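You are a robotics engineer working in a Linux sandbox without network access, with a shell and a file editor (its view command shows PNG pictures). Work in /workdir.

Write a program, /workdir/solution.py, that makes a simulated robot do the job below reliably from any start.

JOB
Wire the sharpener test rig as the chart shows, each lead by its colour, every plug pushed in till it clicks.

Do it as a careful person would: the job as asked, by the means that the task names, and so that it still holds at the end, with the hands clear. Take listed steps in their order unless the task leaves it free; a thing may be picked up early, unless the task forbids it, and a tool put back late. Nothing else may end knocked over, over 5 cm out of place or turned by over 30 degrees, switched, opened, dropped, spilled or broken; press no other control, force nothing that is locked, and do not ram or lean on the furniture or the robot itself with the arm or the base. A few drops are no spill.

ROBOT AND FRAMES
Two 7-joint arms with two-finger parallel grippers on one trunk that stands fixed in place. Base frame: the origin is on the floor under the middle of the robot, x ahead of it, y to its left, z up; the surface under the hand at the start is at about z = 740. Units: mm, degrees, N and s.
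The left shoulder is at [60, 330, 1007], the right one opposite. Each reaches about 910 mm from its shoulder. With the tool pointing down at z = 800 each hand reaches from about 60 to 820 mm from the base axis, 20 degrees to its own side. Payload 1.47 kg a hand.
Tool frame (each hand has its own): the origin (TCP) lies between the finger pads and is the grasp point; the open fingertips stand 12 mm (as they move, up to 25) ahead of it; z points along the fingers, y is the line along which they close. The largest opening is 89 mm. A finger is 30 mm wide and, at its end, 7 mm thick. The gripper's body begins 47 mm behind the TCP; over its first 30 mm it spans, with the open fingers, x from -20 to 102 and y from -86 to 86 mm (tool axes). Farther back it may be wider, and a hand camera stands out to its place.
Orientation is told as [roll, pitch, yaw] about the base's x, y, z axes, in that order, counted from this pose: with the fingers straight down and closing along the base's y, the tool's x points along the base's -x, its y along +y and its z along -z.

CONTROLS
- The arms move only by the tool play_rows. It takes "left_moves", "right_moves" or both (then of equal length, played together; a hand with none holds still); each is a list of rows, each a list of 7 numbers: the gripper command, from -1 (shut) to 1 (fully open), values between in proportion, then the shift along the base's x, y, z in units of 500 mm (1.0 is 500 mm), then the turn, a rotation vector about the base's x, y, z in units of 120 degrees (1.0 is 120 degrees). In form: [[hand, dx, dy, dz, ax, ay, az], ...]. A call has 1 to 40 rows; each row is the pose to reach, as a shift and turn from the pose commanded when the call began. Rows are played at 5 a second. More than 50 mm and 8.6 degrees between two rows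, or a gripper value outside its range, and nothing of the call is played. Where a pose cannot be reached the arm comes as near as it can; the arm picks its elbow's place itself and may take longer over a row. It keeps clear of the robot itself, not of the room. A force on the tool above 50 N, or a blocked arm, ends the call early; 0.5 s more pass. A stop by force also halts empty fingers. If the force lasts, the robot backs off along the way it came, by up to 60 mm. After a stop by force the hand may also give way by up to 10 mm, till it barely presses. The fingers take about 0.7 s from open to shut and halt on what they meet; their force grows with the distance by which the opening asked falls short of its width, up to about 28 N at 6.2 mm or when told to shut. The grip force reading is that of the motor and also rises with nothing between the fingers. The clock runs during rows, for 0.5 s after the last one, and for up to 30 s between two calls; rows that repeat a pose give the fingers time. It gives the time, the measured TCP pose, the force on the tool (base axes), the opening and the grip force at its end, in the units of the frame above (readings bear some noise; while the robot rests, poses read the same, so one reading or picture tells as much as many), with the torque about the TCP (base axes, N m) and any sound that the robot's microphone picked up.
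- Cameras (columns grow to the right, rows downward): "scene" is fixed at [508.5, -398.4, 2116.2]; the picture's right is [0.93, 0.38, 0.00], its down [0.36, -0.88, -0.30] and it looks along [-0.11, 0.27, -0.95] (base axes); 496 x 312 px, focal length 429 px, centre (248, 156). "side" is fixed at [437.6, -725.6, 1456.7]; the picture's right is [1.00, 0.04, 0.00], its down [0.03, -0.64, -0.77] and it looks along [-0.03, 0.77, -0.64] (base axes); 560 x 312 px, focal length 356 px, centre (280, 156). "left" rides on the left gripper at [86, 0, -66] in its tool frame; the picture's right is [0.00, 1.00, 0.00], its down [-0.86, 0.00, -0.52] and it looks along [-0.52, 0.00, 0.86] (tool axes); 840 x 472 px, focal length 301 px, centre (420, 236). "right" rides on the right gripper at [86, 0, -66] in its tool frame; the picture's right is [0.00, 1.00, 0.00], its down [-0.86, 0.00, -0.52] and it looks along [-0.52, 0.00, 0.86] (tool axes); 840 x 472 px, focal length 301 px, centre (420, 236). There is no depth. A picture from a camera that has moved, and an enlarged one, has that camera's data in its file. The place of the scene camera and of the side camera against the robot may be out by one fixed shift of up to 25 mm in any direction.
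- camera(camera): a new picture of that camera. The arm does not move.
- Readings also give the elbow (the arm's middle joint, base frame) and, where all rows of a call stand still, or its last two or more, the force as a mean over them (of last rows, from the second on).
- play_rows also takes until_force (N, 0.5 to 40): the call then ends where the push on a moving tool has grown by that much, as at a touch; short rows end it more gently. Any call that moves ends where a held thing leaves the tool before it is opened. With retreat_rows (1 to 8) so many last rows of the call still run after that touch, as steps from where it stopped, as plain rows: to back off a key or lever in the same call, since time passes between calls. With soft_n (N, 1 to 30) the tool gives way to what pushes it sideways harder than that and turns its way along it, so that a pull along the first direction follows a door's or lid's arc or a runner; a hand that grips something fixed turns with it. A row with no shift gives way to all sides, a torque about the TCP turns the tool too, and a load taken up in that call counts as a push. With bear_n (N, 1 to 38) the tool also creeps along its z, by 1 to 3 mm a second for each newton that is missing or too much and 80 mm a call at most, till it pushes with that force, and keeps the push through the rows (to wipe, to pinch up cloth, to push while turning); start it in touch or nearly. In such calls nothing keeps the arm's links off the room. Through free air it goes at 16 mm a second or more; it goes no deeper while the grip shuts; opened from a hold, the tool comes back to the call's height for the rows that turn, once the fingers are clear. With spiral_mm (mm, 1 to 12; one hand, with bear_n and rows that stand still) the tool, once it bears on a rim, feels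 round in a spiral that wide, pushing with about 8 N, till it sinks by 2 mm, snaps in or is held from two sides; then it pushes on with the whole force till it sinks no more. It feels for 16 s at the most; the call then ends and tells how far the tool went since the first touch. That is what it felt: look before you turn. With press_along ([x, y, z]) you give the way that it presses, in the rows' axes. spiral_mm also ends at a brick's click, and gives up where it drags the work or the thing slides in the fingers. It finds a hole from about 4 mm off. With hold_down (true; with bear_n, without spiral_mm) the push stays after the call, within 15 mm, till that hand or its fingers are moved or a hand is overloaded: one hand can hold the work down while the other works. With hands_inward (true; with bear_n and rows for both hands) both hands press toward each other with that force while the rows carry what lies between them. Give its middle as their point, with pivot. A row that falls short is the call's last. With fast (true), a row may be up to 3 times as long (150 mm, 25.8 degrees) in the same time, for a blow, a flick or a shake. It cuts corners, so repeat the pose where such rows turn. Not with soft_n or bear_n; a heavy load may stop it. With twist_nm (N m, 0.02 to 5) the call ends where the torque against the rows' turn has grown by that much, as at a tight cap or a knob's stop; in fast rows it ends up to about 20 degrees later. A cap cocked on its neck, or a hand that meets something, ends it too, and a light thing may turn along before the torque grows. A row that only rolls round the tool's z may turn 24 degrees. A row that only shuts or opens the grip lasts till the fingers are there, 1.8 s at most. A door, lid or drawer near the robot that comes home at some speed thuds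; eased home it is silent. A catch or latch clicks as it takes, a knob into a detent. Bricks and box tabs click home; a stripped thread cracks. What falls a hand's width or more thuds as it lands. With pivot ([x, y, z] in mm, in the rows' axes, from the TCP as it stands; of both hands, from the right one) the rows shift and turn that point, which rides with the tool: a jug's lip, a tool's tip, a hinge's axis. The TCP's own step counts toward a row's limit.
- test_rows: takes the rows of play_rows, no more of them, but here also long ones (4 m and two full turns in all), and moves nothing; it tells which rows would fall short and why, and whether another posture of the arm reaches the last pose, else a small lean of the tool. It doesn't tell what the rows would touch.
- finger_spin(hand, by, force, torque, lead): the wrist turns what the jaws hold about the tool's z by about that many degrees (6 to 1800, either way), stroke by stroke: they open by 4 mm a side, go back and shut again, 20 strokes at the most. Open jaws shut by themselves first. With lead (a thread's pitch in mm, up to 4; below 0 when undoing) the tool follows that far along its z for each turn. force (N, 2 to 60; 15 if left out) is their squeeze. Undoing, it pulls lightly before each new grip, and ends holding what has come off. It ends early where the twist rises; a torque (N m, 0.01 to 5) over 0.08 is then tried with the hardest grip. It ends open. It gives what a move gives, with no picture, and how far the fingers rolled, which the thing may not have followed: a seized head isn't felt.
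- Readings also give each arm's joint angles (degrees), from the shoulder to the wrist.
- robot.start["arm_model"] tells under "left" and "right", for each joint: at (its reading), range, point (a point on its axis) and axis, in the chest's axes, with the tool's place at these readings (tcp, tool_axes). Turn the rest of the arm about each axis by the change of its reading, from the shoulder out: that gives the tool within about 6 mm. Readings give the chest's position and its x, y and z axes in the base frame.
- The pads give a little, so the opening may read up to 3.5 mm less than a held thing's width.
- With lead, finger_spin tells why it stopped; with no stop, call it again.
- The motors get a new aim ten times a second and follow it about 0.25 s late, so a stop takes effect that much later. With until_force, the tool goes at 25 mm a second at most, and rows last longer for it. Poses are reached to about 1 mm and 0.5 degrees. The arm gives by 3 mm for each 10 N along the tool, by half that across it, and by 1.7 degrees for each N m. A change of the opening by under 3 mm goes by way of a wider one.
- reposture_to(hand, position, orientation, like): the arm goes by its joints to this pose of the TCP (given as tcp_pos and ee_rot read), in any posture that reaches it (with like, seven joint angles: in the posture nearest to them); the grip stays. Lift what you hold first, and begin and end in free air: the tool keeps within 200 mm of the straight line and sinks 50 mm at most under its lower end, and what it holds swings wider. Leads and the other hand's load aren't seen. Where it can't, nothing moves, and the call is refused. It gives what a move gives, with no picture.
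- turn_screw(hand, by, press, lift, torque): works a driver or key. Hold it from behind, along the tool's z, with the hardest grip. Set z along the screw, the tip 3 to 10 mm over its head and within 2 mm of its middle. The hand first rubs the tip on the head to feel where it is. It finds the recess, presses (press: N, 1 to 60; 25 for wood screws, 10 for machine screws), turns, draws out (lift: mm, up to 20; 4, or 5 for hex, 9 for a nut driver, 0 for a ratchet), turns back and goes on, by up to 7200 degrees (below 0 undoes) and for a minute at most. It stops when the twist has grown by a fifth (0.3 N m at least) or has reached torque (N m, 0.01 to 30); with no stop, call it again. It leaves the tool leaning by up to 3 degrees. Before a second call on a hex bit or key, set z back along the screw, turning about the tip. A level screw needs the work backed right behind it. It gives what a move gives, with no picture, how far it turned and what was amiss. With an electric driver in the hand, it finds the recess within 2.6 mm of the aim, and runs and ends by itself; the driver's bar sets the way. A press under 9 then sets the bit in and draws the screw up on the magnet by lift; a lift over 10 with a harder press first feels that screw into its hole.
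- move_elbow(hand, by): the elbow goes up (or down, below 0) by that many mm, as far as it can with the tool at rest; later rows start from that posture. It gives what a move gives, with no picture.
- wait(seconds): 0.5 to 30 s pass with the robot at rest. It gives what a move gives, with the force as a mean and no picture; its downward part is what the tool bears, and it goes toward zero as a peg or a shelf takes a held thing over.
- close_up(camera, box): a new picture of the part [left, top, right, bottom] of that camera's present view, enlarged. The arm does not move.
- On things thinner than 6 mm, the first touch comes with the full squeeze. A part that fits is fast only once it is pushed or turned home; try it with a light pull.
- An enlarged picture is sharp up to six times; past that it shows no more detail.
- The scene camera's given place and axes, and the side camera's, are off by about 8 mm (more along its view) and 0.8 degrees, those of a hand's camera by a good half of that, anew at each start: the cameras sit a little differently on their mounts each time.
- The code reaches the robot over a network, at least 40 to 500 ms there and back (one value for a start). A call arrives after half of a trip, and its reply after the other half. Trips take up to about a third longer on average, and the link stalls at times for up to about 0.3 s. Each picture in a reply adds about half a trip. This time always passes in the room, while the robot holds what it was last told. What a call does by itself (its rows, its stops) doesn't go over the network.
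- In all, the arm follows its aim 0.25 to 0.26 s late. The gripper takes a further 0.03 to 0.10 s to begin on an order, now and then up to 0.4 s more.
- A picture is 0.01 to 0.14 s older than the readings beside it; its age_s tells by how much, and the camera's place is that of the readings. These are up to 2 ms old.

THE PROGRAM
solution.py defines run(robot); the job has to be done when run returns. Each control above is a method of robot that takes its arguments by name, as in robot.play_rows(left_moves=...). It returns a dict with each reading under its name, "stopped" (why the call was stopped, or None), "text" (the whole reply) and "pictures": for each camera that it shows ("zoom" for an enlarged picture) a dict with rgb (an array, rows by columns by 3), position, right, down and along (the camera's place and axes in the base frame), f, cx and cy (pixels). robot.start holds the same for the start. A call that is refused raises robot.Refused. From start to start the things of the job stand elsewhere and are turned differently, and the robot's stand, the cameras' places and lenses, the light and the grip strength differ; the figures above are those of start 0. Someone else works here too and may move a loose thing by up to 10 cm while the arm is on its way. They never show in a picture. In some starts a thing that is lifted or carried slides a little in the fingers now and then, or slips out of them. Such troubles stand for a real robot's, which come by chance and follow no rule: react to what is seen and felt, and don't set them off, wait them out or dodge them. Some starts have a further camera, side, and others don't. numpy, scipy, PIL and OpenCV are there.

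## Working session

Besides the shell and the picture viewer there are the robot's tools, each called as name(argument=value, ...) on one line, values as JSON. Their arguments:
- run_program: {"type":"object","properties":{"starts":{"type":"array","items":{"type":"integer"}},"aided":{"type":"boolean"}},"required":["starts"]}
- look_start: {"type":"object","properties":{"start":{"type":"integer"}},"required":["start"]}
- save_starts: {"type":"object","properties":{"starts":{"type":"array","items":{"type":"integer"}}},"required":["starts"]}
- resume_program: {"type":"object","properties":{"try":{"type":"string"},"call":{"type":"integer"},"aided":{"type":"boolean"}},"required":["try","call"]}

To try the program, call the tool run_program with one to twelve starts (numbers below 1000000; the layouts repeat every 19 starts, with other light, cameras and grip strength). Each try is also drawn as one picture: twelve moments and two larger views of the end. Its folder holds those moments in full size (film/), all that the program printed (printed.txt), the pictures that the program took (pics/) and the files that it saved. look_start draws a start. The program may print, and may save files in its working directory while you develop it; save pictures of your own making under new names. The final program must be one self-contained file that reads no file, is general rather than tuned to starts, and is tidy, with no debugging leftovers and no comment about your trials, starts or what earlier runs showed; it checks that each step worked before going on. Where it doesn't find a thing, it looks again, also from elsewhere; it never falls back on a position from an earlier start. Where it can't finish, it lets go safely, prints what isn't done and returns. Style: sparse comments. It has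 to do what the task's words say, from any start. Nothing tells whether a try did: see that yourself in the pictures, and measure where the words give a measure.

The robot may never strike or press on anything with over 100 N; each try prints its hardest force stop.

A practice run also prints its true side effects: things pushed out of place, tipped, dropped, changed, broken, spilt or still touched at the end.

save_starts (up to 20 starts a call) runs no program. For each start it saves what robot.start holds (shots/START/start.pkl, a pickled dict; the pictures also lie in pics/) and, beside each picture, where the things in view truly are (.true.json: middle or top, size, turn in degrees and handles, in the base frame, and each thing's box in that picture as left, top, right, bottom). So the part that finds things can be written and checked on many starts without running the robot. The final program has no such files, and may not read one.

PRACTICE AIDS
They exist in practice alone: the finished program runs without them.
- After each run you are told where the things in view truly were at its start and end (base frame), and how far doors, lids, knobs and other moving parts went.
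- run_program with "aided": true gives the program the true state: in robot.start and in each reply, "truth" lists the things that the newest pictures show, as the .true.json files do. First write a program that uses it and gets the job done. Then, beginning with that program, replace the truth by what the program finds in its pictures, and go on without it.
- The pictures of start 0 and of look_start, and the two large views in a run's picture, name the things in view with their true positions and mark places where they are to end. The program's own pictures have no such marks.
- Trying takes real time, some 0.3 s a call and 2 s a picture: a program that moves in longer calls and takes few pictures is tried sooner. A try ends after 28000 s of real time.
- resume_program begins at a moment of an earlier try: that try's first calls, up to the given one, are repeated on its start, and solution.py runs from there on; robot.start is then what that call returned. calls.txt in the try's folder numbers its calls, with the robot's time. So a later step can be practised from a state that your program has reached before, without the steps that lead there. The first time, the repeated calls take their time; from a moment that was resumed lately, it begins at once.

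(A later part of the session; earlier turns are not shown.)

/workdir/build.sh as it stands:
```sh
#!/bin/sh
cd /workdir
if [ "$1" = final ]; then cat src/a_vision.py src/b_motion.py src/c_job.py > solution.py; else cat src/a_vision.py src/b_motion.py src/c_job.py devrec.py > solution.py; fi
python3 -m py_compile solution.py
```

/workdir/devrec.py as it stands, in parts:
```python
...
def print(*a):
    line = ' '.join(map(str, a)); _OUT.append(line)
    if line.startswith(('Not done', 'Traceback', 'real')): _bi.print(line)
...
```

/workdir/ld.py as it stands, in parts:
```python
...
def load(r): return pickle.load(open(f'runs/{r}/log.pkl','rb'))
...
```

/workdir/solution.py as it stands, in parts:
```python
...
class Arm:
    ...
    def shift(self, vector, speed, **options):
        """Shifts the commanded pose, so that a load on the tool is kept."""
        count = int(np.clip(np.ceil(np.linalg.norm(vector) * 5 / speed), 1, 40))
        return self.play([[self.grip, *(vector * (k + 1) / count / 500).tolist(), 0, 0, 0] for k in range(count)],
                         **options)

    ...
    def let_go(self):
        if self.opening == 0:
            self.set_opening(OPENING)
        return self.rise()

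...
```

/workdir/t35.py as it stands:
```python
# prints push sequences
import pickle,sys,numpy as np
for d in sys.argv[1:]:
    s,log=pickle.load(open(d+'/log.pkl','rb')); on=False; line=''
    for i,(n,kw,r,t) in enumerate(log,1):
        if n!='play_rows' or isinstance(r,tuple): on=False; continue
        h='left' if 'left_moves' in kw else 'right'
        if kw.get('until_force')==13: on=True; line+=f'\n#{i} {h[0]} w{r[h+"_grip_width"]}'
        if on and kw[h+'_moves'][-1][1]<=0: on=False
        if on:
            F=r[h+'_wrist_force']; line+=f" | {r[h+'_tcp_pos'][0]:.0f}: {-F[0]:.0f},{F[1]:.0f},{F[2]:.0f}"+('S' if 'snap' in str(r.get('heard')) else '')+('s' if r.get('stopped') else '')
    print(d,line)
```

```bash
cd /workdir; cat src/a_vision.py
```

```text
"""Wires the sharpener test rig as its chart shows.

The hand cameras are calibrated on the sockets and read the chart. Then each plug in turn is found,
gripped from above, measured in the fingers and pushed into its socket till it clicks.
Units are mm, degrees and N. A hand pose is [x, y, z, tilt, yaw]; tilt leans the fingers forward.
"""
from collections import Counter
from dataclasses import dataclass, replace
from functools import cache, cached_property
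from itertools import combinations, permutations, product
from operator import itemgetter

import cv2
import numpy as np
from scipy.optimize import least_squares
from scipy.spatial.transform import Rotation

first = itemgetter(0)

UP = np.array([0.0, 0.0, 1.0])
BENCH_Z = 740
SOCKETS, SOCKET_HEIGHT, SOCKET_SPACING = 8, 45, 40

# Hue and saturation of the leads, white-balanced on the bench.
COLOURS = {'red': (3, 0.64), 'yellow': (49, 0.67), 'green': (130, 0.48), 'blue': (221, 0.54)}

# A plug's profile as (station, radius), counted from the middle of its body towards the pin.
BODY = ((-15.1, 6.0), (-14.1, 7.0), (14.1, 7.0), (15.1, 6.2))
RELIEF = ((-25, 2.85), (-15, 4.2))
CABLE_STUB = ((-41, 2.0), (-25, 2.0))
SURROUND = ((-36, 8), (-18, 11.5), (18, 11.5), (31, 6))
PLUG_RADIUS, SHOULDER, PIN_TIP, TAIL = 7, 15, 45, -25
CABLE_LENGTH = 340

# The hand camera in tool axes.
CAMERA_PLACE = np.array([86.0, 0.0, -66.0])
CAMERA_AXES = np.array([[0, 1, 0], [-0.856, 0, -0.517], [-0.517, 0, 0.856]]).T

# The gripper's corners in tool axes at the working opening, and the tallest instrument.
GRIPPER = np.array([(x, side * y, z) for side in (1, -1) for x, y, z in (
    (-15, 19, 25), (15, 19, 25), (-15, 47, -36), (-20, 64, -47), (20, 64, -47), (20, 64, -110), (104, 25, -47),
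    (104, 25, -100), (-54, 0, -78), (-48, 27, -78), (-27, 48, -78))], float)
BOX_HEIGHT = 150
FINGER_REACH, OPENING, TILT = 25, 20, 14
CARRY_HEIGHT, TRAVEL_Z = 92, 1000
TAUT, SAGGING = 7, 14


class Trouble(Exception):
    """The job cannot go on."""


def heading(yaw):
    return np.array([np.cos(np.radians(yaw)), np.sin(np.radians(yaw)), 0.0])


def wrap(angle):
    return (angle + 180) % 360 - 180


def turn(vector):
    return cv2.Rodrigues(np.radians(np.asarray(vector, float)))[0]


def in_axes(vectors, axes):
    return (vectors.reshape(-1, 3) @ axes).reshape(vectors.shape)


def grid(*axes):
    return np.stack(np.meshgrid(*axes, indexing='ij'), -1).astype(float)


def lookup(image, pixels):
    flat = pixels.reshape(len(pixels), -1, 2).astype(np.float32)
    found = cv2.remap(image, flat[..., 0], flat[..., 1], cv2.INTER_LINEAR)
    return found.reshape(pixels.shape[:-1] + image.shape[2:])


def peak(scores):
    """The best score and its place (row, column), to a fraction of a cell."""
    place = np.array(np.unravel_index(scores.argmax(), scores.shape), float)
    row, column = place.astype(int)
    for axis, (line, i) in enumerate(((scores[:, column], row), (scores[row], column))):
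        if 0 < i < len(line) - 1:
            place[axis] += 0.5 * (line[i - 1] - line[i + 1]) / (line[i - 1] - 2 * line[i] + line[i + 1] - 1e-9)
    return float(scores.max()), place


class View:
    """A picture with its camera, corrected by the mount's error (shift and turn in the camera's axes)."""

    def __init__(self, picture, mount=np.zeros(6), white=None, enlarged=False):
        axes = np.column_stack([picture[key] for key in ('right', 'down', 'along')])
        self.eye = np.asarray(picture['position']) + axes @ mount[:3]
        self.axes = axes @ turn(mount[3:])
        self.f, self.middle = picture['f'], np.array([picture['cx'], picture['cy']]) - 0.5
        self.rgb, self.white, self.enlarged = picture['rgb'], white, enlarged

    def project(self, points):
        local = in_axes(points - self.eye, self.axes)
        return self.middle + self.f * local[..., :2] / np.maximum(local[..., 2:], 1.0)

    def scale(self, point):
        """Pixels to the mm."""
        return self.f / max((point - self.eye) @ self.axes[:, 2], 1.0)

    def holds(self, pixels):
        (height, width), column, row = self.rgb.shape[:2], pixels[..., 0], pixels[..., 1]
        return (column >= 1) & (column <= width - 2) & (row >= 1) & (row <= height - 2)

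    def shows(self, points):
        return self.holds(self.project(points))

    def sample(self, image, points):
        return lookup(image, self.project(points))

    def balance(self, bench_points):
        seen = self.sample(self.rgb, bench_points)[self.shows(bench_points)].astype(float)
        if len(seen) > 20:
            self.white = np.median(seen[seen.sum(1) > 0.6 * np.percentile(seen.sum(1), 80)], 0)

    @cached_property
    def grey(self):
        r, g, b = cv2.split(self.rgb)
        return np.minimum(np.minimum(r, g), b).astype(np.float32)

    @cached_property
    def tints(self):
        """For each colour, how much of it each pixel holds (about 0 to 1)."""
        blur, dark = (1.5, 0.08) if self.enlarged else (0.6, 0.3)
        r, g, b = cv2.split(cv2.GaussianBlur((self.rgb / self.white).astype(np.float32), (0, 0), blur))
        chroma, hue = cv2.cartToPolar(r - (g + b) / 2, 0.866 * (g - b), angleInDegrees=True)
        saturation = chroma / (np.maximum(np.maximum(r, g), b) + dark)
        return {name: np.clip(saturation / full, 0, 1.1) * np.clip((24 - abs(wrap(hue - own))) / 10, 0, 1)
                for name, (own, full) in COLOURS.items()}

    @cached_property
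    def layers(self):
        """For each colour, its tint and how far each pixel is free of the other colours, which may hide it."""
        spread = {name: cv2.dilate(tint, np.ones((3, 3))) for name, tint in self.tints.items()}
        total = sum(spread.values())
        return {name: np.dstack([tint, np.clip(1.5 - 3 * (total - spread[name]), 0, 1)])
                for name, tint in self.tints.items()}


class Rig:
    """The sockets from left to right. Rig coordinates: gap to the front panels, leftward, height over the bench."""

    def __init__(self, sockets):
        self.sockets = np.array(sockets)
        middle = self.sockets.mean(0)
        slope = np.polyfit(self.sockets[:, 1], self.sockets[:, 0], 1)[0]
        self.yaw = -np.degrees(np.arctan(slope))
        self.inward, self.left = heading(self.yaw), heading(self.yaw + 90)
        self.origin = middle - SOCKET_HEIGHT * UP
        self.axes = np.array([-self.inward, self.left, UP])
        self.bench = self.origin[2]
        self.across = self.local(self.sockets)[:, 1]

    def at(self, coordinates):
        return self.origin + np.asarray(coordinates, float) @ self.axes

    def local(self, points):
        return in_axes(points - self.origin, self.axes.T)

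    def seated(self, socket, out=0):
        return Plug(self.at([SHOULDER + out, self.across[socket], SOCKET_HEIGHT]), self.yaw)

    def out(self, plug):
        """How far a plug in a socket is short of home."""
        return self.local(plug.centre)[0] - SHOULDER


@cache
def ring_shapes(cell):
    steps = np.arange(-13, 13.1, cell)
    radius = np.hypot(*np.meshgrid(steps, steps)).astype(np.float32)
    ring, collar, hole = (np.clip((edge - radius) / max(cell, 0.8) + 0.5, 0, 1) for edge in (10, 5, 3.2))
    return ring - 0.5 * collar - 0.7 * hole, -0.4 * ring - 0.6 * hole


def ring_scores(image, cell):
    """How well a socket (a light or a dark ring round a hole) explains each patch of a head-on picture."""
    return np.maximum(*(cv2.matchTemplate(image, shape, cv2.TM_CCOEFF_NORMED) for shape in ring_shapes(cell)))


def find_sockets(views):
    """Sweeps an upright plane over the bench for a straight row of rings; rough places, or None."""
    xs, ys = np.arange(400, 840, 2.0), np.arange(-600, 700, 1.0)
    scores = np.zeros((len(xs), len(ys)), np.float32)
    for view in views:
        lens = np.array([[view.f, 0, view.middle[0]], [0, view.f, view.middle[1]], [0, 0, 1]]) @ view.axes.T
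        for row, x in zip(scores, xs):
            corner = np.array([x, ys[0], BENCH_Z + SOCKET_HEIGHT - 13])
            plane = lens @ np.column_stack([[0, 1, 0], UP, corner - view.eye])
            strip = cv2.warpPerspective(view.grey, plane, (len(ys), 27), flags=cv2.INTER_LINEAR | cv2.WARP_INVERSE_MAP)
            row[13:-13] = np.maximum(row[13:-13], ring_scores(strip, 1.0)[0])
    highest = cv2.dilate(scores, np.ones((21, 2 * SOCKET_SPACING - 15)))
    rows, columns = np.nonzero((scores > 0.62) & (scores == highest))
    rings, worth = np.column_stack([xs[rows], ys[columns]]), scores[rows, columns] ** 4
    best, best_worth = None, 0
    for slope in np.arange(-0.2, 0.21, 0.01):
        offsets = rings[:, 0] - slope * rings[:, 1]
        for offset in offsets:
            fit = worth * np.clip(1 - ((offsets - offset) / 25) ** 2, 0, 1)
            chosen = np.argsort(-fit)[:SOCKETS]
            if np.count_nonzero(fit) >= SOCKETS and fit[chosen].sum() > best_worth:
                best, best_worth = rings[chosen], fit[chosen].sum()
    if best is None:
        return None
    return np.column_stack([best[np.argsort(-best[:, 1])], np.full(SOCKETS, BENCH_Z + SOCKET_HEIGHT)])


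def sight_socket(view, rig, socket, reach):
    """The pixel at which a socket shows near its expected place, or None."""
    cell = 0.5
    steps = np.arange(-reach - 13, reach + 13.1, cell)
    patch = rig.sockets[socket] + grid([0], steps, steps)[0] @ rig.axes
    if not view.shows(patch[2 * reach:-2 * reach, 2 * reach:-2 * reach]).all():
        return None
    score, place = peak(ring_scores(view.sample(view.grey, patch), cell))
    if score < 0.8 or abs(place * cell - reach).max() > reach - 1:
        return None
    return view.project(rig.sockets[socket] + np.r_[0, place * cell - reach] @ rig.axes)


def calibrate(shots, sockets, mounts):
    """Adjusts the sockets and both camera mounts to (hand, picture) shots, and tells whether all agrees."""
    rig = Rig(sockets)

    def unpack(x):
        return {'left': x[:6], 'right': x[6:12]}, x[12:].reshape(-1, 3)

    def errors(x):
        trial, places = unpack(x)
        pixels = np.array([View(picture, trial[hand]).project(places) for hand, picture in shots])
        local = Rig(places).local(places)
        return np.concatenate([(pixels[seen] - sighted[seen]).ravel() / 0.25, x[:12] / np.tile([6] * 3 + [0.6] * 3, 2),
                               local[:, 0] / 0.3, (local[:, 2] - SOCKET_HEIGHT) / 0.3, (places - sockets).ravel() / 30])

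    for reach in (22, 8, 4):
        sighted = np.full((len(shots), SOCKETS, 2), np.nan)
        for i, (hand, picture) in enumerate(shots):
            view = View(picture, mounts[hand])
            for socket in range(SOCKETS):
                pixel = sight_socket(view, rig, socket, reach)
                sighted[i, socket] = np.nan if pixel is None else pixel
        seen = np.isfinite(sighted[..., 0])
        result = least_squares(errors, np.r_[mounts['left'], mounts['right'], rig.sockets.ravel()], loss='soft_l1')
        mounts, places = unpack(result.x)
        rig = Rig(places)
    doubt = np.sqrt(np.diag(np.linalg.inv(result.jac.T @ result.jac)))
    sure = (seen.sum(0).min() >= 2 and doubt.max() < 1 and np.median(abs(result.fun[:2 * seen.sum()])) < 2
            and np.diff(rig.across).max() < -SOCKET_SPACING)
    return rig, mounts, sure


def read_chart(view, rig):
    """The colour for each socket, from left to right: scans across the chart's lines for their order."""
    across, heights = np.arange(400, -400, -1.0), np.arange(30, 230, 2.0)
    votes = Counter()
    for slope in np.arange(-0.3, 0.31, 0.04):
        points = grid([-270], across, heights)[0].transpose(1, 0, 2)
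        points[..., 2] += slope * across
        pixels = view.project(rig.at(points))
        tints = np.array([lookup(view.tints[name], pixels) for name in COLOURS])
        paper = lookup(view.grey, pixels)
        paper = paper > 0.7 * np.percentile(paper, 97)
        for row, white in zip(tints.transpose(1, 0, 2), paper):
            edges = np.flatnonzero(np.diff(np.r_[False, row.max(0) > 0.25, False])).reshape(-1, 2)
            order = tuple(list(COLOURS)[row[:, a:b].sum(1).argmax()] for a, b in edges
                          if 2 <= b - a <= 11 and white[max(a - 7, 0):a].any() and white[b:b + 7].any())
            if sorted(order) == sorted(2 * list(COLOURS)):
                votes[order] += 1
    ranked = votes.most_common(2) + [(None, 0)] * 2
    return ranked[0][0] if ranked[0][1] >= max(6, 4 * ranked[1][1]) else None


@dataclass
class Plug:
    centre: np.ndarray
    yaw: float
    pitch: float = 0.0

    @cached_property
    def axes(self):
        """Rows: towards the pin, leftward, upward."""
        return (turn([0, 0, self.yaw]) @ turn([0, -self.pitch, 0])).T

    def station(self, along):
        return self.centre + np.multiply.outer(along, self.axes[0])

    def place(self, points):
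        return self.centre + points @ self.axes

    def moved(self, step):
        return Plug(self.place(step[:3]), wrap(self.yaw + step[3]), self.pitch + step[4])

    def outline(self, view, profile):
        """The corners of a part's silhouette, in the plug's own axes."""
        angles = np.linspace(0, 2 * np.pi, 48, endpoint=False)
        rims = np.vstack([np.column_stack([np.full(48, along), radius * np.cos(angles), radius * np.sin(angles)])
                          for along, radius in profile])
        return rims[cv2.convexHull(view.project(self.place(rims)).astype(np.float32), returnPoints=False)[:, 0]]

    def paint(self, view, image, value, profiles, corner=(0, 0), margin=0):
        for profile in profiles:
            grown = [(along + margin * np.sign(along - np.mean(profile, 0)[0]), r + margin) for along, r in profile]
            polygon = view.project(self.place(self.outline(view, grown))) - corner
            cv2.fillConvexPoly(image, np.round(polygon * 16).astype(np.int32), value, cv2.LINE_8, 4)
        return image


def match_plug(view, layer, plug, slack):
    """How like a plug the picture is within `slack` mm of this one, and the plug shifted to the best place."""
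    def total(image, weights):
        return cv2.matchTemplate(image, weights * window / window.sum(), cv2.TM_CCORR)

    scale, middle = view.scale(plug.centre), view.project(plug.centre)
    half, pad = round(36 * scale), max(round(slack * scale), 1)
    shape, window = np.zeros((2, 2 * half + 1, 2 * half + 1), np.float32)
    plug.paint(view, shape, 1.0, (BODY, RELIEF, CABLE_STUB), middle - half, -0.4)
    plug.paint(view, window, 1.0, (SURROUND,), middle - half)
    shape = cv2.GaussianBlur(shape, (0, 0), 0.8)
    steps = np.arange(-half - pad, half + pad + 1)
    tint, free = cv2.split(lookup(layer, middle + grid(steps, steps)[..., ::-1]))
    share = np.maximum(total(free, 1), 0.01)
    seen, drawn = total(free * tint, 1) / share, total(free, shape) / share
    spread = (total(free * tint ** 2, 1) / share - seen ** 2 + 0.003) * (
        total(free, shape ** 2) / share - drawn ** 2 + 0.003)
    score, place = peak((total(free * tint, shape) / share - seen * drawn) / np.sqrt(spread) - 0.3 * (1 - share))
    ray = view.axes @ np.r_[(middle + place[::-1] - pad - view.middle) / view.f, 1]
    return score, Plug(view.eye + ray * (plug.centre[2] - view.eye[2]) / ray[2], plug.yaw, plug.pitch)


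def plug_edges(view, layer, plug, reach):
    """Points on the plug's outline (own axes), with the picture's edge beside each and the outline's normal."""
    points, normals = [], []
    for profile in (BODY, RELIEF):
        corners = plug.outline(view, profile)
        corners = np.vstack([corners, corners[:1]])
        pixels = view.project(plug.place(corners))
        run = np.r_[0, np.cumsum(np.linalg.norm(np.diff(pixels, axis=0), axis=1))]
        marks = np.arange(0, run[-1], view.scale(plug.centre))
        part = np.column_stack([np.interp(marks, run, column) for column in corners.T])
        pixels = view.project(plug.place(part))
        normal = (np.roll(pixels, -1, 0) - np.roll(pixels, 1, 0))[:, ::-1] * [1, -1]
        normal *= np.sign(((pixels - pixels.mean(0)) * normal).sum(1, keepdims=True))
        points.append(part)
        normals.append(normal / np.maximum(np.linalg.norm(normal, axis=1, keepdims=True), 1e-6))
    points, normals = np.vstack(points), np.vstack(normals)
    pixels = view.project(plug.place(points))
    offsets = np.linspace(-1, 1, 41) * max(reach * view.scale(plug.centre), 3)
    across, free = cv2.split(lookup(layer, pixels[:, None] + offsets[:, None] * normals[:, None]))
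    inside, outside = across[:, :8].mean(1), across[:, -8:].mean(1)
    clear = (inside > 0.5) & (outside < 0.45) & (inside - outside > 0.35) & view.holds(pixels)
    clear &= view.enlarged | (free.min(1) > 0.5)
    covered = np.clip((across - outside[:, None]) / np.maximum(inside - outside, 0.1)[:, None], 0, 1).mean(1)
    edges = pixels + normals * (offsets[0] * (1 - 2 * covered))[:, None]
    return points[clear], edges[clear], normals[clear]


def fit_plug(views, colour, plug, doubt, reaches=(4, 3, 2), flanks=True):
    """Fits the outline; `doubt` is that of [along, leftward, upward, yaw, pitch]. Also gives the length that fits."""
    def errors(step):
        trial, off = plug.moved(step * doubt), []
        for view, (points, edges, normals) in zip(views, found):
            scale = view.scale(plug.centre)
            apart = ((view.project(trial.place(points)) - edges) * normals).sum(1) - 0.15 * scale
            off.append(apart[flanks | (abs(normals[:, 0]) < 0.9)] / (0.4 + 0.15 * scale))
        return np.concatenate(off + [step])

    step = np.zeros(5)
    for reach in reaches:
        found = [plug_edges(view, view.layers[colour], plug.moved(step * doubt), reach) for view in views]
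        result = least_squares(errors, step, loss='soft_l1')
        step = result.x
    return plug.moved(step * doubt), np.count_nonzero(abs(result.fun[:-5]) < 2)


def spot_plugs(view, rig, colour, known):
    """What looks like a plug on the bench in one view, apart from the `known` ones."""
    layer = view.layers[colour].copy()
    for plug in known:
        plug.paint(view, layer, (0, 0), (BODY, RELIEF), margin=2)
    points = rig.at(grid(np.arange(6, 380, 1.5), np.arange(-520, 650, 1.5), [PLUG_RADIUS])[:, :, 0])
    thick = cv2.blur(np.minimum(view.sample(layer, points)[..., 0], 0.7) / 0.7, (8, 8))
    thick = cv2.GaussianBlur(thick, (0, 0), 3)
    rows, columns = np.nonzero((thick > 0.4) & (thick == cv2.dilate(thick, np.ones((11, 11)))))
    for i in np.argsort(-thick[rows, columns])[:6]:
        seed = points[rows[i], columns[i]]
        score, plug = max((match_plug(view, layer, Plug(seed, yaw), 9) for yaw in range(-180, 180, 18)), key=first)
        if score > 0.6 and view.shows(plug.station(np.array([-40, 30]))).all():
            yield plug


def likeness(views, colour, plug, slack=1):
    scores = [match_plug(view, view.layers[colour], plug, slack)[0] for view in showing(views, plug)]
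    return (np.mean(scores) + max(scores)) / 2 if scores else 0


def showing(views, plug):
    return [view for view in views if view.shows(plug.station(np.array([-35, 20]))).all()]


def find_plugs(views, rig, colour, seated):
    """The loose plugs of a colour, from left to right."""
    found = []
    for view in views:
        known = seated + [plug for score, plug in found if score > 0.9]
        for plug in spot_plugs(view, rig, colour, known) if len(known) < 2 else ():
            if any(score > 0.9 and np.linalg.norm(plug.centre - other.centre) < 12 for score, other in found):
                continue
            ray = (view.eye - plug.centre) / (view.eye - plug.centre)[2]
            lift = max(range(0, 36, 4), key=lambda z: likeness(views, colour, Plug(plug.centre + z * ray, plug.yaw), 2)
                       - 0.002 * z)
            plug = Plug(plug.centre + lift * ray, plug.yaw)
            seen = showing(views, plug)
            if seen:
                doubt = np.array([6, 6, 2, 12, 3] if len(seen) > 1 else [6, 6, 0.1, 12, 0.1])
                plug = fit_plug(seen, colour, plug, doubt, (4, 3))[0]
                found.append((likeness(seen, colour, plug), plug))
    plugs = []
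    for score, plug in sorted(found, key=first, reverse=True):
        if score > 0.72 and all(np.linalg.norm(plug.centre - other.centre) > 12 for other in plugs + seated):
            plugs.append(plug)
    return sorted(plugs[:2 - len(seated)], key=lambda plug: -plug.centre @ rig.left)


def plug_in_socket(views, rig, colour, socket):
    """The plug that sticks in a socket, however deep, or None."""
    matches = [match_plug(view, view.layers[colour], rig.seated(socket, 12), 16) for view in views]
    matches = [(score, plug) for score, plug in matches
               if score > 0.7 and abs(rig.local(plug.centre)[1] - rig.across[socket]) < 4]
    if not matches:
        return None
    out = rig.out(max(matches, key=first)[1])
    doubt = np.array([4, 0.3, 0.3, 1, 1] if out < SAGGING else [4, 1, 3, 3, 8])
    return fit_plug(views, colour, rig.seated(socket, out), doubt, (3, 3))[0]


def plug_in_fingers(view, colour, usual):
    """The held plug, which may have slid or pitched from its `usual` place between the pads, or None."""
    layer = view.layers[colour]
    layer[:, abs(np.arange(layer.shape[1]) - view.project(usual.centre)[0]) > 12 * view.scale(usual.centre), 0] = 0
    layer[..., 1] = 1
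    for pitches in ([0], range(-35, 36, 7)):
        score, plug = max((match_plug(view, layer, Plug(usual.centre, usual.yaw, usual.pitch + pitch), 7)
                           for pitch in pitches), key=first)
        plug, length = fit_plug([view], colour, plug, np.array([10, 2, 0, 0, 15]), (3, 2, 1.2), flanks=False)
        if score > 0.72 and length >= 10:
            off = plug.pitch - usual.pitch
            return Plug(plug.centre, plug.yaw, usual.pitch + off ** 3 / (off ** 2 + 10))
    return None


def occupied(views, rig, places, ceilings, behind=None):
    """Whether a lead lies at each place, under the ceiling for its colour. The plug `behind` hides what is low."""
    heights = np.arange(2, max(ceilings.values(), default=5), 5)
    points = places[..., None, :] + np.multiply.outer(heights, UP)
    evidence = np.full((len(ceilings), *points.shape[:-1]), np.nan, np.float32)
    for view in views:
        pixels, eye = view.project(points), rig.local(view.eye)
        before_panels = rig.local(places)[..., :1] * eye[2] > eye[0] * heights
        seen = before_panels & view.holds(pixels)
        if behind is not None:
            cover = behind.paint(view, np.zeros_like(view.grey), 1.0, (BODY, RELIEF, CABLE_STUB), margin=1.5)
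            seen &= (lookup(cover, pixels) < 0.1) | (heights > 14)
        for least, (colour, ceiling) in zip(evidence, ceilings.items()):
            np.fmin(least, lookup(view.tints[colour], pixels), out=least, where=seen & (heights < ceiling))
    return (evidence > 0.3).any((0, -1))


class Trace:
    """A lead followed back from its plug's pin.

    `marks` are (distance behind the plug's middle, place, direction); `covers` are the (distance, place, colour) at
    which it passes under other leads.
    """

    def __init__(self, views, rig, colour, plug):
        view = min(showing(views, plug) or views, key=lambda view: np.linalg.norm((view.eye - plug.centre)[:2]))
        self.marks = [(behind, plug.station(-behind), plug.yaw) for behind in range(-PIN_TIP, 1 - TAIL, 10)]
        behind, point, yaw = self.marks[-1]
        while behind < CABLE_LENGTH - 30:
            point = np.r_[point[:2], max(point[2] - 2, rig.bench + 3)]
            bends = np.arange(-36, 37, 3)
            rays = point - np.array([heading(yaw + bend) for bend in bends])[:, None] * np.arange(4, 19, 2)[:, None]
            tint, free = cv2.split(view.sample(view.layers[colour], rays))
            scores = (tint + 0.25 * (1 - free) * (tint < 0.3)).mean(1) - 0.002 * abs(bends)
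            if scores.max() < 0.2 or tint.max() < 0.2:
                break
            yaw += bends[scores.argmax()]
            behind, point = behind + 10, point - 10 * heading(yaw)
            self.marks.append((behind, point, yaw))
        self.covers = []
        for behind, point, yaw in self.marks[1:]:
            strip = point + grid(np.arange(11), [-1, 0, 1]) @ np.array([heading(yaw), heading(yaw + 90)])
            own = view.sample(view.tints[colour], strip).max(1)
            for other in COLOURS.keys() - {colour}:
                hidden = (own < 0.3) & (view.sample(view.tints[other], strip).min(1) > 0.35)
                if hidden.any():
                    self.covers = [cover for cover in self.covers if cover[::2] != (behind - 10, other)]
                    self.covers.append((behind, point, other))
```

```bash
cd /workdir; python3 - <<'E'
import pickle
start, log = pickle.load(open('runs/019_start52/log.pkl','rb'))
for i,(n,kw,r,t) in enumerate(log,1):
    if isinstance(r,dict) and (r.get('heard') or 47<=i<=60): print(i,n,r.get('heard'), '|', r['text'][:60].replace('\n',' '), '...', r['text'][-200:].replace('\n',' ') if 47<=i<=60 and i in (47,48,53) else '')
E
head -60 runs/019_start52/trace.txt; python3 t35.py runs/019_start52 | head -80
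```

```text
47 play_rows None | time_s: 80.5 left_tcp_pos: [300.0, 559.9, 1119.8] left_ee_ro ... bow: [121.2, -556.1, 1196.4] right joints allow a turn about the tool's z of: [340.0, -50.0] chest position: [-0.2, -0.0, 1007.0] chest axes: [[1.0, 0.0, 0.0001], [0.0, 1.0, 0.0], [-0.0001, 0.0, 1.0]]
48 play_rows None | time_s: 82.0 left_tcp_pos: [299.8, 559.9, 1119.9] left_ee_ro ... bow: [133.0, -552.9, 1191.9] right joints allow a turn about the tool's z of: [340.0, -50.0] chest position: [-0.3, -0.0, 1007.0] chest axes: [[1.0, 0.0, 0.0003], [0.0, 1.0, 0.0], [-0.0003, 0.0, 1.0]]
49 play_rows None | time_s: 83.0 left_tcp_pos: [299.8, 559.9, 1119.9] left_ee_ro ... 
50 play_rows None | time_s: 84.0 left_tcp_pos: [299.9, 559.9, 1119.9] left_ee_ro ... 
51 play_rows None | time_s: 85.0 left_tcp_pos: [299.9, 560.0, 1119.9] left_ee_ro ... 
52 play_rows None | time_s: 86.0 left_tcp_pos: [299.9, 559.9, 1119.9] left_ee_ro ... 
53 play_rows None | time_s: 86.9 left_tcp_pos: [299.7, 559.9, 1119.9] left_ee_ro ... 39.6, -555.4, 1185.5] right joints allow a turn about the tool's z of: [340.0, -50.0] chest position: [-0.4, -0.0, 1007.0] chest axes: [[1.0, -0.0001, 0.0004], [0.0001, 1.0, 0.0], [-0.0004, 0.0, 1.0]]
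54 play_rows None | time_s: 87.9 left_tcp_pos: [299.6, 559.9, 1120.0] left_ee_ro ... 
55 play_rows None | time_s: 88.9 left_tcp_pos: [299.3, 559.9, 1119.9] left_ee_ro ... 
56 play_rows None | time_s: 89.9 left_tcp_pos: [299.3, 559.9, 1119.9] left_ee_ro ... 
57 play_rows None | time_s: 90.8 left_tcp_pos: [299.4, 559.9, 1119.9] left_ee_ro ... 
58 play_rows None | time_s: 92.0 left_tcp_pos: [300.0, 559.9, 1119.9] left_ee_ro ... 
59 play_rows None | time_s: 93.6 left_tcp_pos: [299.8, 559.9, 1119.9] left_ee_ro ... 
60 play_rows None | time_s: 102.2 left_tcp_pos: [299.9, 559.9, 1119.9] left_ee_r ... 
113 play_rows snap | time_s: 213.5 left_tcp_pos: [501.7, -134.3, 810.1] left_ee_r ... 
139 play_rows snap | time_s: 267.7 left_tcp_pos: [499.3, 290.0, 806.7] left_ee_ro ... 
172 play_rows snap | time_s: 329.3 left_tcp_pos: [300.8, 559.5, 1119.8] left_ee_r ... 
201 play_rows snap | time_s: 388.8 left_tcp_pos: [300.9, 559.6, 1119.8] left_ee_r ... 
230 play_rows snap | time_s: 444.7 left_tcp_pos: [300.8, 559.6, 1119.8] left_ee_r ... 
265 play_rows snap | time_s: 512.7 left_tcp_pos: [499.4, 189.8, 807.2] left_ee_ro ... 
310 play_rows snap | time_s: 608.6 left_tcp_pos: [496.6, -30.5, 807.3] left_ee_ro ... 
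[[ 524.5  524.5  524.5  524.4  524.4  524.4  524.3  524.3]
 [ 290.1  190.   130.1   30.1  -29.9 -134.9 -194.8 -309.8]
 [ 785.4  785.3  785.3  785.3  785.4  785.3  785.3  785.3]] [array([-2.8,  4.7, -1.2, -0.1, -0.4,  0.2]), array([-0.2,  1.6,  2.5,  0. , -0.6, -0.1])]
29s #26 survey  -> None | at [ 380.9 -178.1 1062.5   31.8    0.4] w 88.9 F [-0.3 -0.2 -0.5]
35s #28 read_chart  -> None | at [ 380.9 -178.1 1062.5   31.8    0.4] w 88.9 F [-0.3 -0.2 -0.5]
     found red [<[465.9 123.8 748.4] y-22 p-0.3>, <[423.5  22.6 748. ] y-22 p0.6>] [0.97, 0.97] [[], []]
     found yellow [<[425.3 315.  747.3] y13 p0.0>, <[448.2 207.1 748. ] y13 p0.1>] [0.97, 0.97] [[], []]
     found green [<[ 320.  -123.5  747.3] y4 p0.2>, <[ 327.8 -232.3  747. ] y4 p0.4>] [0.97, 0.97] [[], []]
     found blue [<[465.7 -36.9 748.3] y-28 p0.0>, <[ 414.8 -134.2  748. ] y-28 p0.6>] [0.97, 0.97] [[], []]
--- 47s #35 home [] out {} 2 views
       Move(221 right s7 <[ 414.8 -134.2  748. ] y-28 p0.6> )
       Move(240 left s0 <[465.9 123.8 748.4] y-22 p-0.3> )
       Move(306 right s0 <[465.9 123.8 748.4] y-22 p-0.3> )
       Move(444 right s5 <[465.7 -36.9 748.3] y-28 p0.0> )
54s #37 approach [Move(221 right s7 <[ 414.8 -134.2  748. ] y-28 p0.6> )] -> True | at [ 405.3 -128.8  999.5   13.9  -28.1] w 88.9 F [-0.1  1.   0.3]
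57s #40 aim  -> True | at [ 405.1 -129.4  851.4   14.   -28.2] w 19.3 F [0.  0.2 0.2]
62s #43 take_hold  -> True | at [ 404.2 -130.6  769.2   14.4  -27.4] w 13.9 F [0.1 0.  1. ]
75s #44 carry  -> True | at [ 455.2 -309.7  804.8   13.8   -0.1] w 13.9 F [ 0.1  0.  -0.3]
76s #46 held_plug  -> <[ 466.3 -309.3  782.9] y-0 p-0.3> | at [ 455.1 -309.4  805.    13.8   -0.1] w 13.9 F [-0.3 -0.1  0.3]
80s #47 enter  -> [ 498.  -309.8  807.3   14.1   -0. ] | at [ 479.4 -310.1  807.9   13.9    0.1] w 13.9 F [-3.3 -0.1  0.5]
92s #58 push_home  -> False | at [ 503.2 -310.4  805.6   13.3    0.3] w 13.9 F [ -1.8   3.4 -10.1]
     found red [<[465.9 124.  748.4] y-21 p-0.3>, <[423.5  22.7 748.2] y-22 p0.5>] [0.97, 0.97] [[], []]
     found yellow [<[425.4 315.2 747.3] y13 p0.0>, <[448.  207.2 748.2] y13 p-0.0>] [0.97, 0.97] [[], []]
     found green [<[ 320.  -123.6  747.9] y5 p0.6>, <[ 327.8 -232.   747.5] y4 p0.7>] [0.97, 0.95] [[], [(-25, 'b')]]
     found blue [<[445.6 -87.8 747.7] y49 p1.4>] [0.97] [[]]
--- 109s #66 home [] out {7: 0.7} 2 views
       Move(52 right s7 <[ 508.6 -309.6  785.5] y-0 p-0.2> REPUSH )
       Move(157 left s5 <[445.6 -87.8 747.7] y49 p1.4> )
       Move(221 right s5 <[445.6 -87.8 747.7] y49 p1.4> )
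       Move(852 right s7 <[ 508.6 -309.6  785.5] y-0 p-0.2>  ESC[-44.3   0.   -0. ])
117s #68 approach [Move(52 right s7 <[ 508.6 -309.6  785.5] y-0 p-0.2> REPUSH )] -> True | at [ 497.3 -309.3  999.3   14.    -0.2] w 19.5 F [-0.6  0.2 -0.5]
120s #71 aim  -> True | at [ 498.1 -312.2  884.2   14.1   -0.2] w 19.5 F [ 0.2  0.5 -0.1]
125s #74 take_hold  -> True | at [ 498.  -309.7  803.3   13.7   -0. ] w 14.0 F [-1.2 -2.5  0.5]
132s #81 push_home  -> True | at [ 498.5 -310.3  803.5   13.1    0.6] w 14.0 F [-2.6  1.6 -7.7]
     found red [<[466.1 124.4 748. ] y-22 p0.6>, <[423.5  23.  747.6] y-23 p0.9>] [0.97, 0.97] [[], []]
     found yellow [<[425.5 315.4 747.3] y13 p0.0>, <[447.9 207.4 748.1] y13 p0.1>] [0.97, 0.96] [[], []]
     found green [<[ 319.9 -123.5  747.4] y4 p0.9>, <[ 327.6 -232.   747.1] y4 p1.2>] [0.97, 0.95] [[], [(-25, 'b')]]
     found blue [<[445.5 -87.7 747.9] y49 p1.4>] [0.97] [[]]
--- 149s #89 home [7] out {7: 0.7} 2 views
       Move(156 left s5 <[445.5 -87.7 747.9] y49 p1.4> )
       Move(219 right s5 <[445.5 -87.7 747.9] y49 p1.4> )
       Move(1242 left s0 <[466.1 124.4 748. ] y-22 p0.6> )
       Move(1253 left s4 <[447.9 207.4 748.1] y13 p0.1> )
162s #92 approach [Move(156 left s5 <[445.5 -87.7 747.9] y49 p1.4> )] -> True | at [ 438.   -96.2 1000.4   14.    49.5] w 88.8 F [ 0.2 -0.2 -0.6]
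166s #95 aim  -> True | at [437.8 -95.  848.5  14.2  49.1] w 19.5 F [ 0.  -0.5 -0.1]
170s #98 take_hold  -> True | at [438.3 -95.9 771.5  13.8  48.6] w 13.7 F [-0.1  1.4 -0.1]
178s #99 carry  -> True | at [ 455.8 -134.7  805.2   14.2   -0. ] w 13.7 F [-0.4  0.5  0.2]
179s #101 held_plug  -> <[ 464.7 -134.6  783.4] y0 p0.2> | at [ 455.7 -134.8  805.5   14.2   -0. ] w 13.7 F [ 0.3 -0.5  0. ]
        #102 play_rows {'stopped': 'stopped in row 10 (left hand): the force on the tool changed by as much as was asked; the commanded pose now l'}
185s #105 held_plug  -> <[ 465.7 -134.7  785.7] y0 p0.4> | at [ 456.8 -134.8  808.    14.     0.1] w 13.7 F [-0.6  0.3  0.2]
        #106 play_rows {'stopped': 'stopped in row 10 (left hand): the force on the tool changed by as much as was asked; the commanded pose now l'}
207s #107 enter  -> [ 500.1 -135.1  806.4   15.    -0. ] | at [ 490.7 -134.1  812.    13.6    0.5] w 13.7 F [-10.1   6.8 -10.5]
        #113 play_rows {'heard': 'snap'}
215s #114 push_home  -> True | at [ 501.5 -133.9  810.2   14.1    0.3] w 13.7 F [-4.8 -2.5 -8.1]
     found red [<[466.3 124.1 747.4] y-22 p1.2>, <[424.   22.5 747.3] y-22 p1.0>] [0.96, 0.97] [[], []]
     found yellow [<[425.5 315.1 747.3] y13 p1.3>, <[448.1 207.3 747.4] y13 p1.8>] [0.96, 0.96] [[], []]
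     found green [<[ 320.  -124.1  747.1] y5 p0.8>, <[ 327.8 -232.6  747. ] y4 p1.3>] [0.97, 0.97] [[], [(-35, 'b')]]
--- 232s #122 home [5, 7] out {5: 0.7, 7: 1.3} 2 views
       Move(211 left s0 <[466.3 124.1 747.4] y-22 p1.2> )
       Move(221 left s4 <[448.1 207.3 747.4] y13 p1.8> )
runs/019_start52 
#48 r w13.9 | 488: 10,0,2 | 489: 12,0,1 | 493: 10,-1,0 | 495: 9,-0,-2 | 497: 9,1,-1 | 499: 14,-1,3 | 499: 19,-1,3 | 499: 21,-1,2 | 501: 22,-1,0 | 504: 22,-0,-2
#75 r w14.0
#108 l w13.7 | 491: 15,8,-9 | 491: 18,8,-6 | 491: 19,7,-6 | 495: 18,4,-6 | 499: 16,3,-4 | 502: 16,5,-4S
#135 l w14.3 | 490: 11,1,3 | 492: 10,-0,1 | 494: 10,-2,0 | 496: 11,0,1 | 499: 11,0,-0S | 500: 14,2,3 | 501: 18,3,3
#164 r w13.4 | 486: 1,-0,1s | 486: 6,-2,2 | 486: 9,-2,2 | 487: 11,-3,3 | 488: 12,-2,2 | 489: 14,-2,4 | 492: 11,1,-0 | 495: 11,1,1 | 499: 12,1,0S | 499: 14,-2,1 | 499: 18,-4,3
#196 r w13.6 | 486: 10,-1,3 | 487: 12,-2,3 | 489: 12,-1,1 | 492: 11,-1,2 | 495: 10,0,-1 | 497: 10,1,-0S | 498: 15,-2,3 | 498: 17,-1,1
#225 r w13.6 | 487: 8,-1,5 | 488: 11,-1,1 | 489: 12,-1,1 | 492: 11,0,1 | 495: 11,-1,1 | 498: 10,0,2S | 499: 11,-0,0 | 499: 17,-2,2
#261 l w14.0 | 489: 9,2,1 | 491: 9,2,-2 | 494: 9,0,1 | 497: 8,1,-1 | 499: 9,1,1S | 500: 11,1,-0 | 500: 18,2,4
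#302 l w13.7 | 484: -0,0,1s | 484: 4,2,2 | 484: 7,2,3 | 485: 10,2,2 | 486: 13,3,1 | 487: 14,3,2 | 491: 12,2,1 | 495: 9,-0,-0 | 497: 11,1,1S | 497: 14,3,2 | 497: 19,2,1
```

```bash
cd /workdir; cat resume_head.py; ls runs/019_start52; head -30 runs/019_start52/calls.txt; sed -n 45,62p runs/019_start52/calls.txt; sed -n 130,145p runs/019_start52/calls.txt; ls exp*; cat exp8.py | head -60
```

```text
def _resume(robot, old):
    start, log = _pickle.load(open(f'/workdir/runs/{old}/log.pkl', 'rb'))
    now = robot.start
    merged = dict(start); merged.update({k: v for k, v in now.items() if k != 'pictures'})
    rec = _Rec(robot); rec.start = merged
    job = Job(rec)
    sockets, mounts = _pickle.load(open(f'/workdir/runs/{old}/cal.pkl', 'rb'))
    job.rig = Rig(sockets); job.chart = ('red', 'yellow', 'red', 'green', 'yellow', 'blue', 'green', 'blue')
    for arm in job.arms:
        arm.mount = mounts[arm.hand]
        p = next(r['pictures'][arm.hand] for n, kw, r, t in log if n == 'camera' and kw['camera'] == arm.hand)
        v = View(p, arm.mount); v.balance(job.bench_points); arm.white = v.white
        arm.opening = 0 if arm.width < 16 else 20 if arm.width < 30 else 89
    return rec, job
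def run(robot):
    rec, job = _resume(robot, OLD)
    try:
        body(rec, job)
    except Exception:
        print(_tb.format_exc())
    finally:
        print('real', round(_time.time() - rec.t0), 'robot', round(_NOW[0]), dict(_STAT))
        open('trace.txt', 'w').write('\n'.join(_OUT) + '\n')
        _pickle.dump((rec.start, rec.log), open('log.pkl', 'wb'))
cal.pkl
calls.txt
film
film.png
log.pkl
pics
printed.txt
solution.py
trace.txt
1 1.7 s reposture_to
2 3.4 s reposture_to
3 4.7 s wait
4 5.0 s camera
5 6.5 s wait
6 6.8 s camera
7 9.8 s play_rows
8 11.2 s wait
9 11.5 s camera
10 13.0 s wait
11 13.3 s camera
12 15.3 s play_rows
13 16.6 s wait
14 16.9 s camera
15 18.4 s wait
16 18.7 s camera
17 20.4 s play_rows
18 21.8 s wait
19 22.1 s camera
20 23.6 s wait
21 23.9 s camera
22 25.6 s play_rows
23 27.0 s wait
24 27.3 s camera
25 28.8 s wait
26 29.1 s camera
27 35.3 s wait
28 35.5 s close_up
29 39.0 s reposture_to
30 41.0 s reposture_to
45 76.5 s wait
46 76.8 s close_up
47 80.5 s play_rows
48 82.0 s play_rows
49 83.0 s play_rows
50 84.0 s play_rows
51 85.0 s play_rows
52 86.0 s play_rows
53 86.9 s play_rows
54 87.9 s play_rows
55 88.9 s play_rows
56 89.9 s play_rows
57 90.8 s play_rows
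58 92.0 s play_rows
59 93.6 s play_rows
60 102.2 s play_rows
61 103.7 s reposture_to
62 105.0 s wait
130 244.8 s play_rows
131 256.7 s play_rows
132 258.1 s wait
133 258.3 s close_up
134 262.2 s play_rows
135 263.8 s play_rows
136 264.8 s play_rows
137 265.8 s play_rows
138 266.8 s play_rows
139 267.7 s play_rows
140 268.7 s play_rows
141 269.7 s play_rows
142 270.9 s play_rows
143 272.0 s play_rows
144 280.5 s play_rows
145 282.0 s reposture_to
exp1.py
exp2.py
exp3.py
exp4.py
exp5.py
exp6.py
exp7.py
exp8.py


def show(arm, tag):
    r = arm.reply
    print(tag, r['time_s'], arm.pose, 'F', arm.force, 'w', arm.width, (r['stopped'] or '')[:60], r.get('heard'))


def run(robot):
    np.set_printoptions(precision=1, suppress=True, linewidth=170)
    left, arm = Arm(robot, 'left'), Arm(robot, 'right')
    left.reposture(np.array([300, 560, 1120, 0, 90.]), np.array([0, -35, -30, 117, -16, 92, -117.]))
    arm.reposture(np.array([440, 25, 1000, 10, 0.]), np.array([40, 15, 0, 110, 0, 70, -140.]))
    arm.opening = 24
    for tilt, yaw, z, gap in [(12, 0, 806, 36), (5, 0, 806, 50), (0, 0, 785, 60), (12, -45, 785, 75), (12, -90, 785, 90), (0, -135, 785, 135), (0, -180, 785, 135)]:
        p = np.array([524.6 - gap, 0, z, tilt, yaw])
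        arm.move([p - [30, 0, -20, 0, 0], p], speed=150)
        arm.shift(np.array([gap - 12., 0, 0]), 15, until_force=3); show(arm, f'probe {tilt} {yaw} {z} gap {524.6 - arm.pose[0]:.1f}')
        arm.move([arm.pose - [50, 0, -20, 0, 0]], speed=150)
    arm.move([np.array([380, 0, 850, 0, -90.]), np.array([400, 20, 850, 12, 10.])])
    c = np.array([464, 25, 747.0]) - 9 * heading(10)
    p = np.r_[c - heading(10) * (19.9 - 7) + [0, 0, 21.8], 12, 10]
    arm.move([p + [0, 0, 20, 0, 0]])
    arm.move([p], speed=25, until_force=5); show(arm, 'down')
    arm.set_opening(0); show(arm, 'shut')
    arm.close_up(c + [5, 0, 0], 130, None)
    q = np.array([524.6 - 56.9 - 12, 30, 785 + 21.8, 12, 0])
    arm.move([p + [-10, 0, 15, 0, 0], q - [10, 0, 0, 0, 0], q], speed=100); show(arm, 'pre')
    arm.close_up(q[:3] + [18, 0, -21], 130, None)
    arm.shift(np.array([20., 0, 0]), 12, until_force=6); show(arm, 'enter')
    arm.shift(np.array([524.6 - 26.9 + 7 - arm.pose[0], 0, 0]), 20, until_force=22); show(arm, 'push')
    arm.close_up(arm.pose[:3] + [18, 0, -21], 130, None)
    for k in range(7):
        arm.shift(np.array([-1.5, 0, 0]), 8); show(arm, 'pull')
        if arm.force[0] > 12: break
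    arm.shift(np.array([524.6 - 26.9 + 7 - arm.pose[0], 0, 0]), 12, until_force=22); show(arm, 'push')
    arm.set_opening(24); show(arm, 'open')
    arm.move([arm.pose + [-10, 0, 50, 0, 0]], speed=100); show(arm, 'up')
    arm.close_up(np.array([510, 30, 785.]), 130, None)
```

```bash
cd /workdir; cat > exp9.py <<'E'
OLD = '019_start52'
def body(rec, job):
    arm = min(job.arms, key=lambda a: a.width)
    inward = job.rig.inward
    def show(tag): _bi.print(tag, arm.pose, 'F', arm.force, 'w', arm.width, 'clicked', arm.clicked)
    show('start')
    for rep in range(2):
        arm.clicked = False
        x0 = arm.position[0]
        for k in range(14):
            load = arm.force @ inward
            arm.shift(-2.0 * inward + 0.25 * (arm.force - load * inward), 15); show('pull')
            if arm.force[0] > 24 or x0 - arm.position[0] > 12: break
        arm.clicked = False
        for k in range(18):
            load = -arm.force @ inward
            if load > (15 if arm.clicked else 20): break
            arm.shift(2.5 * inward + 0.25 * (arm.force + load * inward), 15); show('push')
        arm.shift(-max(load, 0) / 2.5 * inward, 25); show('ease')
    arm.let_go()
E
./build.sh; cat resume_head.py exp9.py >> solution.py
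```

```text
(no output)
```

resume_program(try="019_start52", call=58)

```text
start 52: the program ran to its end; ended at 143 s after 45 calls; force stops 0; side effects: none; picture: runs/020_start52/film.png
truly, at the start (base frame, mm): red lead middle [353.0, 111.0, 743.0]; red plug middle [475.0, 120.0, 747.0], turned -113.0 degrees; red plug middle [433.0, 18.0, 747.0], turned -113.0 degrees; yellow lead middle [340.0, 240.0, 743.0]; yellow plug middle [435.0, 316.0, 747.0], turned -78.0 degrees; yellow plug middle [458.0, 209.0, 747.0], turned -78.0 degrees; green lead middle [225.0, -186.0, 742.0]; green plug middle [330.0, -124.0, 747.0], turned -86.0 degrees; green plug middle [338.0, -232.0, 747.0], turned -86.0 degrees; blue lead middle [353.0, -40.0, 743.0]; blue plug middle [475.0, -42.0, 747.0], turned -118.0 degrees; blue plug middle [424.0, -139.0, 747.0], turned -118.0 degrees
truly, at the end (base frame, mm): red lead middle [353.0, 111.0, 743.0]; red plug middle [475.0, 120.0, 747.0], turned -113.0 degrees; red plug middle [433.0, 18.0, 747.0], turned -113.0 degrees; yellow lead middle [340.0, 240.0, 743.0]; yellow plug middle [435.0, 316.0, 747.0], turned -78.0 degrees; yellow plug middle [458.0, 209.0, 747.0], turned -78.0 degrees; green lead middle [225.0, -186.0, 742.0]; green plug middle [330.0, -124.0, 747.0], turned -86.0 degrees; green plug middle [338.0, -232.0, 747.0], turned -86.0 degrees; blue lead middle [398.0, -230.0, 758.0]; blue plug middle [453.0, -80.0, 747.0], turned -41.0 degrees; blue plug middle [520.0, -310.0, 785.0], turned -90.0 degrees
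309.9  804.4   13.6    0. ] F [-8.8 -1.9  2.5] w 14.0 clicked False
push [ 492.4 -309.9  804.5   13.3    0.1] F [-10.2  -1.5   2. ] w 14.0 clicked False
push [ 494.9 -310.1  804.6   13.3    0.3] F [-10.3   0.9   1.6] w 14.0 clicked False
push [ 498.2 -310.1  804.7   13.3    0.3] F [-10.8  -0.9   1.7] w 14.0 clicked False
push [ 500.5 -310.3  804.6   13.2    0.3] F [-10.2   0.4   1.9] w 14.0 clicked False
push [ 502.7 -310.   804.9   13.2    0.3] F [-10.4   0.3   1.2] w 14.0 clicked False
push [ 503.3 -310.3  804.9   13.     0.3] F [-13.7  -0.4   1. ] w 14.0 clicked False
push [ 503.4 -310.2  805.    12.7    0.2] F [-20.2  -1.2   3.4] w 14.0 clicked False
ease [ 503.2 -310.3  805.1   13.6    0.2] F [-2.3  1.9 -4.9] w 14.0 clicked False
pull [ 503.1 -310.3  805.1   13.7    0.2] F [-1.1  1.5 -4.5] w 14.0 clicked False
pull [ 502.9 -310.3  805.1   14.1    0.1] F [ 4.9  2.4 -5.9] w 14.0 clicked False
pull [ 502.8 -310.2  805.    14.4   -0. ] F [ 6.   0.1 -2.1] w 14.0 clicked False
pull [ 501.8 -310.   804.9   14.6   -0.1] F [10.4 -0.1 -3.5] w 14.0 clicked False
pull [ 500.5 -310.1  804.8   14.8   -0. ] F [ 7.5  0.5 -1.3] w 14.0 clicked False
pull [ 499.  -310.2  804.8   14.8   -0. ] F [ 7.9  0.7 -1.3] w 14.0 clicked False
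pull [ 496.6 -310.   804.7   15.     0.1] F [ 9.3  1.4 -1.1] w 14.0 clicked False
pull [ 495.2 -310.   804.5   15.    -0. ] F [9.4 1.1 0.7] w 14.0 clicked False
pull [ 491.1 -310.   804.8   14.7   -0. ] F [ 3.7 -0.4  0.7] w 14.0 clicked False
push [ 490.5 -309.9  804.1   14.3   -0.1] F [-2.3 -2.4  3.1] w 14.0 clicked False
push [ 490.6 -310.   804.2   14.     0. ] F [-5.3 -1.9  2.4] w 14.0 clicked False
push [ 491.6 -310.   804.3   13.8    0.1] F [-8.5 -0.4  3.3] w 14.0 clicked False
push [ 493.  -309.8  804.4   13.5   -0. ] F [-10.9  -0.8   0.3] w 14.0 clicked False
push [ 496.1 -309.9  804.2   13.6    0.1] F [-10.4  -0.8   2.7] w 14.0 clicked False
push [ 497.9 -310.1  804.6   13.5    0.1] F [-9.9 -0.6  1.5] w 14.0 clicked False
push [ 500.5 -310.1  804.5   13.4    0.2] F [-9.6  0.5  1.4] w 14.0 clicked False
push [ 502.9 -309.8  804.5   13.5    0.2] F [-9.4  0.2  0.3] w 14.0 clicked False
push [ 503.2 -309.8  804.6   13.2    0.2] F [-15.9  -1.4   2.8] w 14.0 clicked False
push [ 503.5 -310.1  804.6   12.8    0.2] F [-19.6  -0.7   3. ] w 14.0 clicked False
push [ 504.5 -309.9  804.2   12.6    0.1] F [-24.2  -2.2   3. ] w 14.0 clicked False
ease [ 504.2 -310.1  803.9   13.2    0.1] F [-1.3  2.3 -6.4] w 14.0 clicked False
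real 60 robot 143 {}
```

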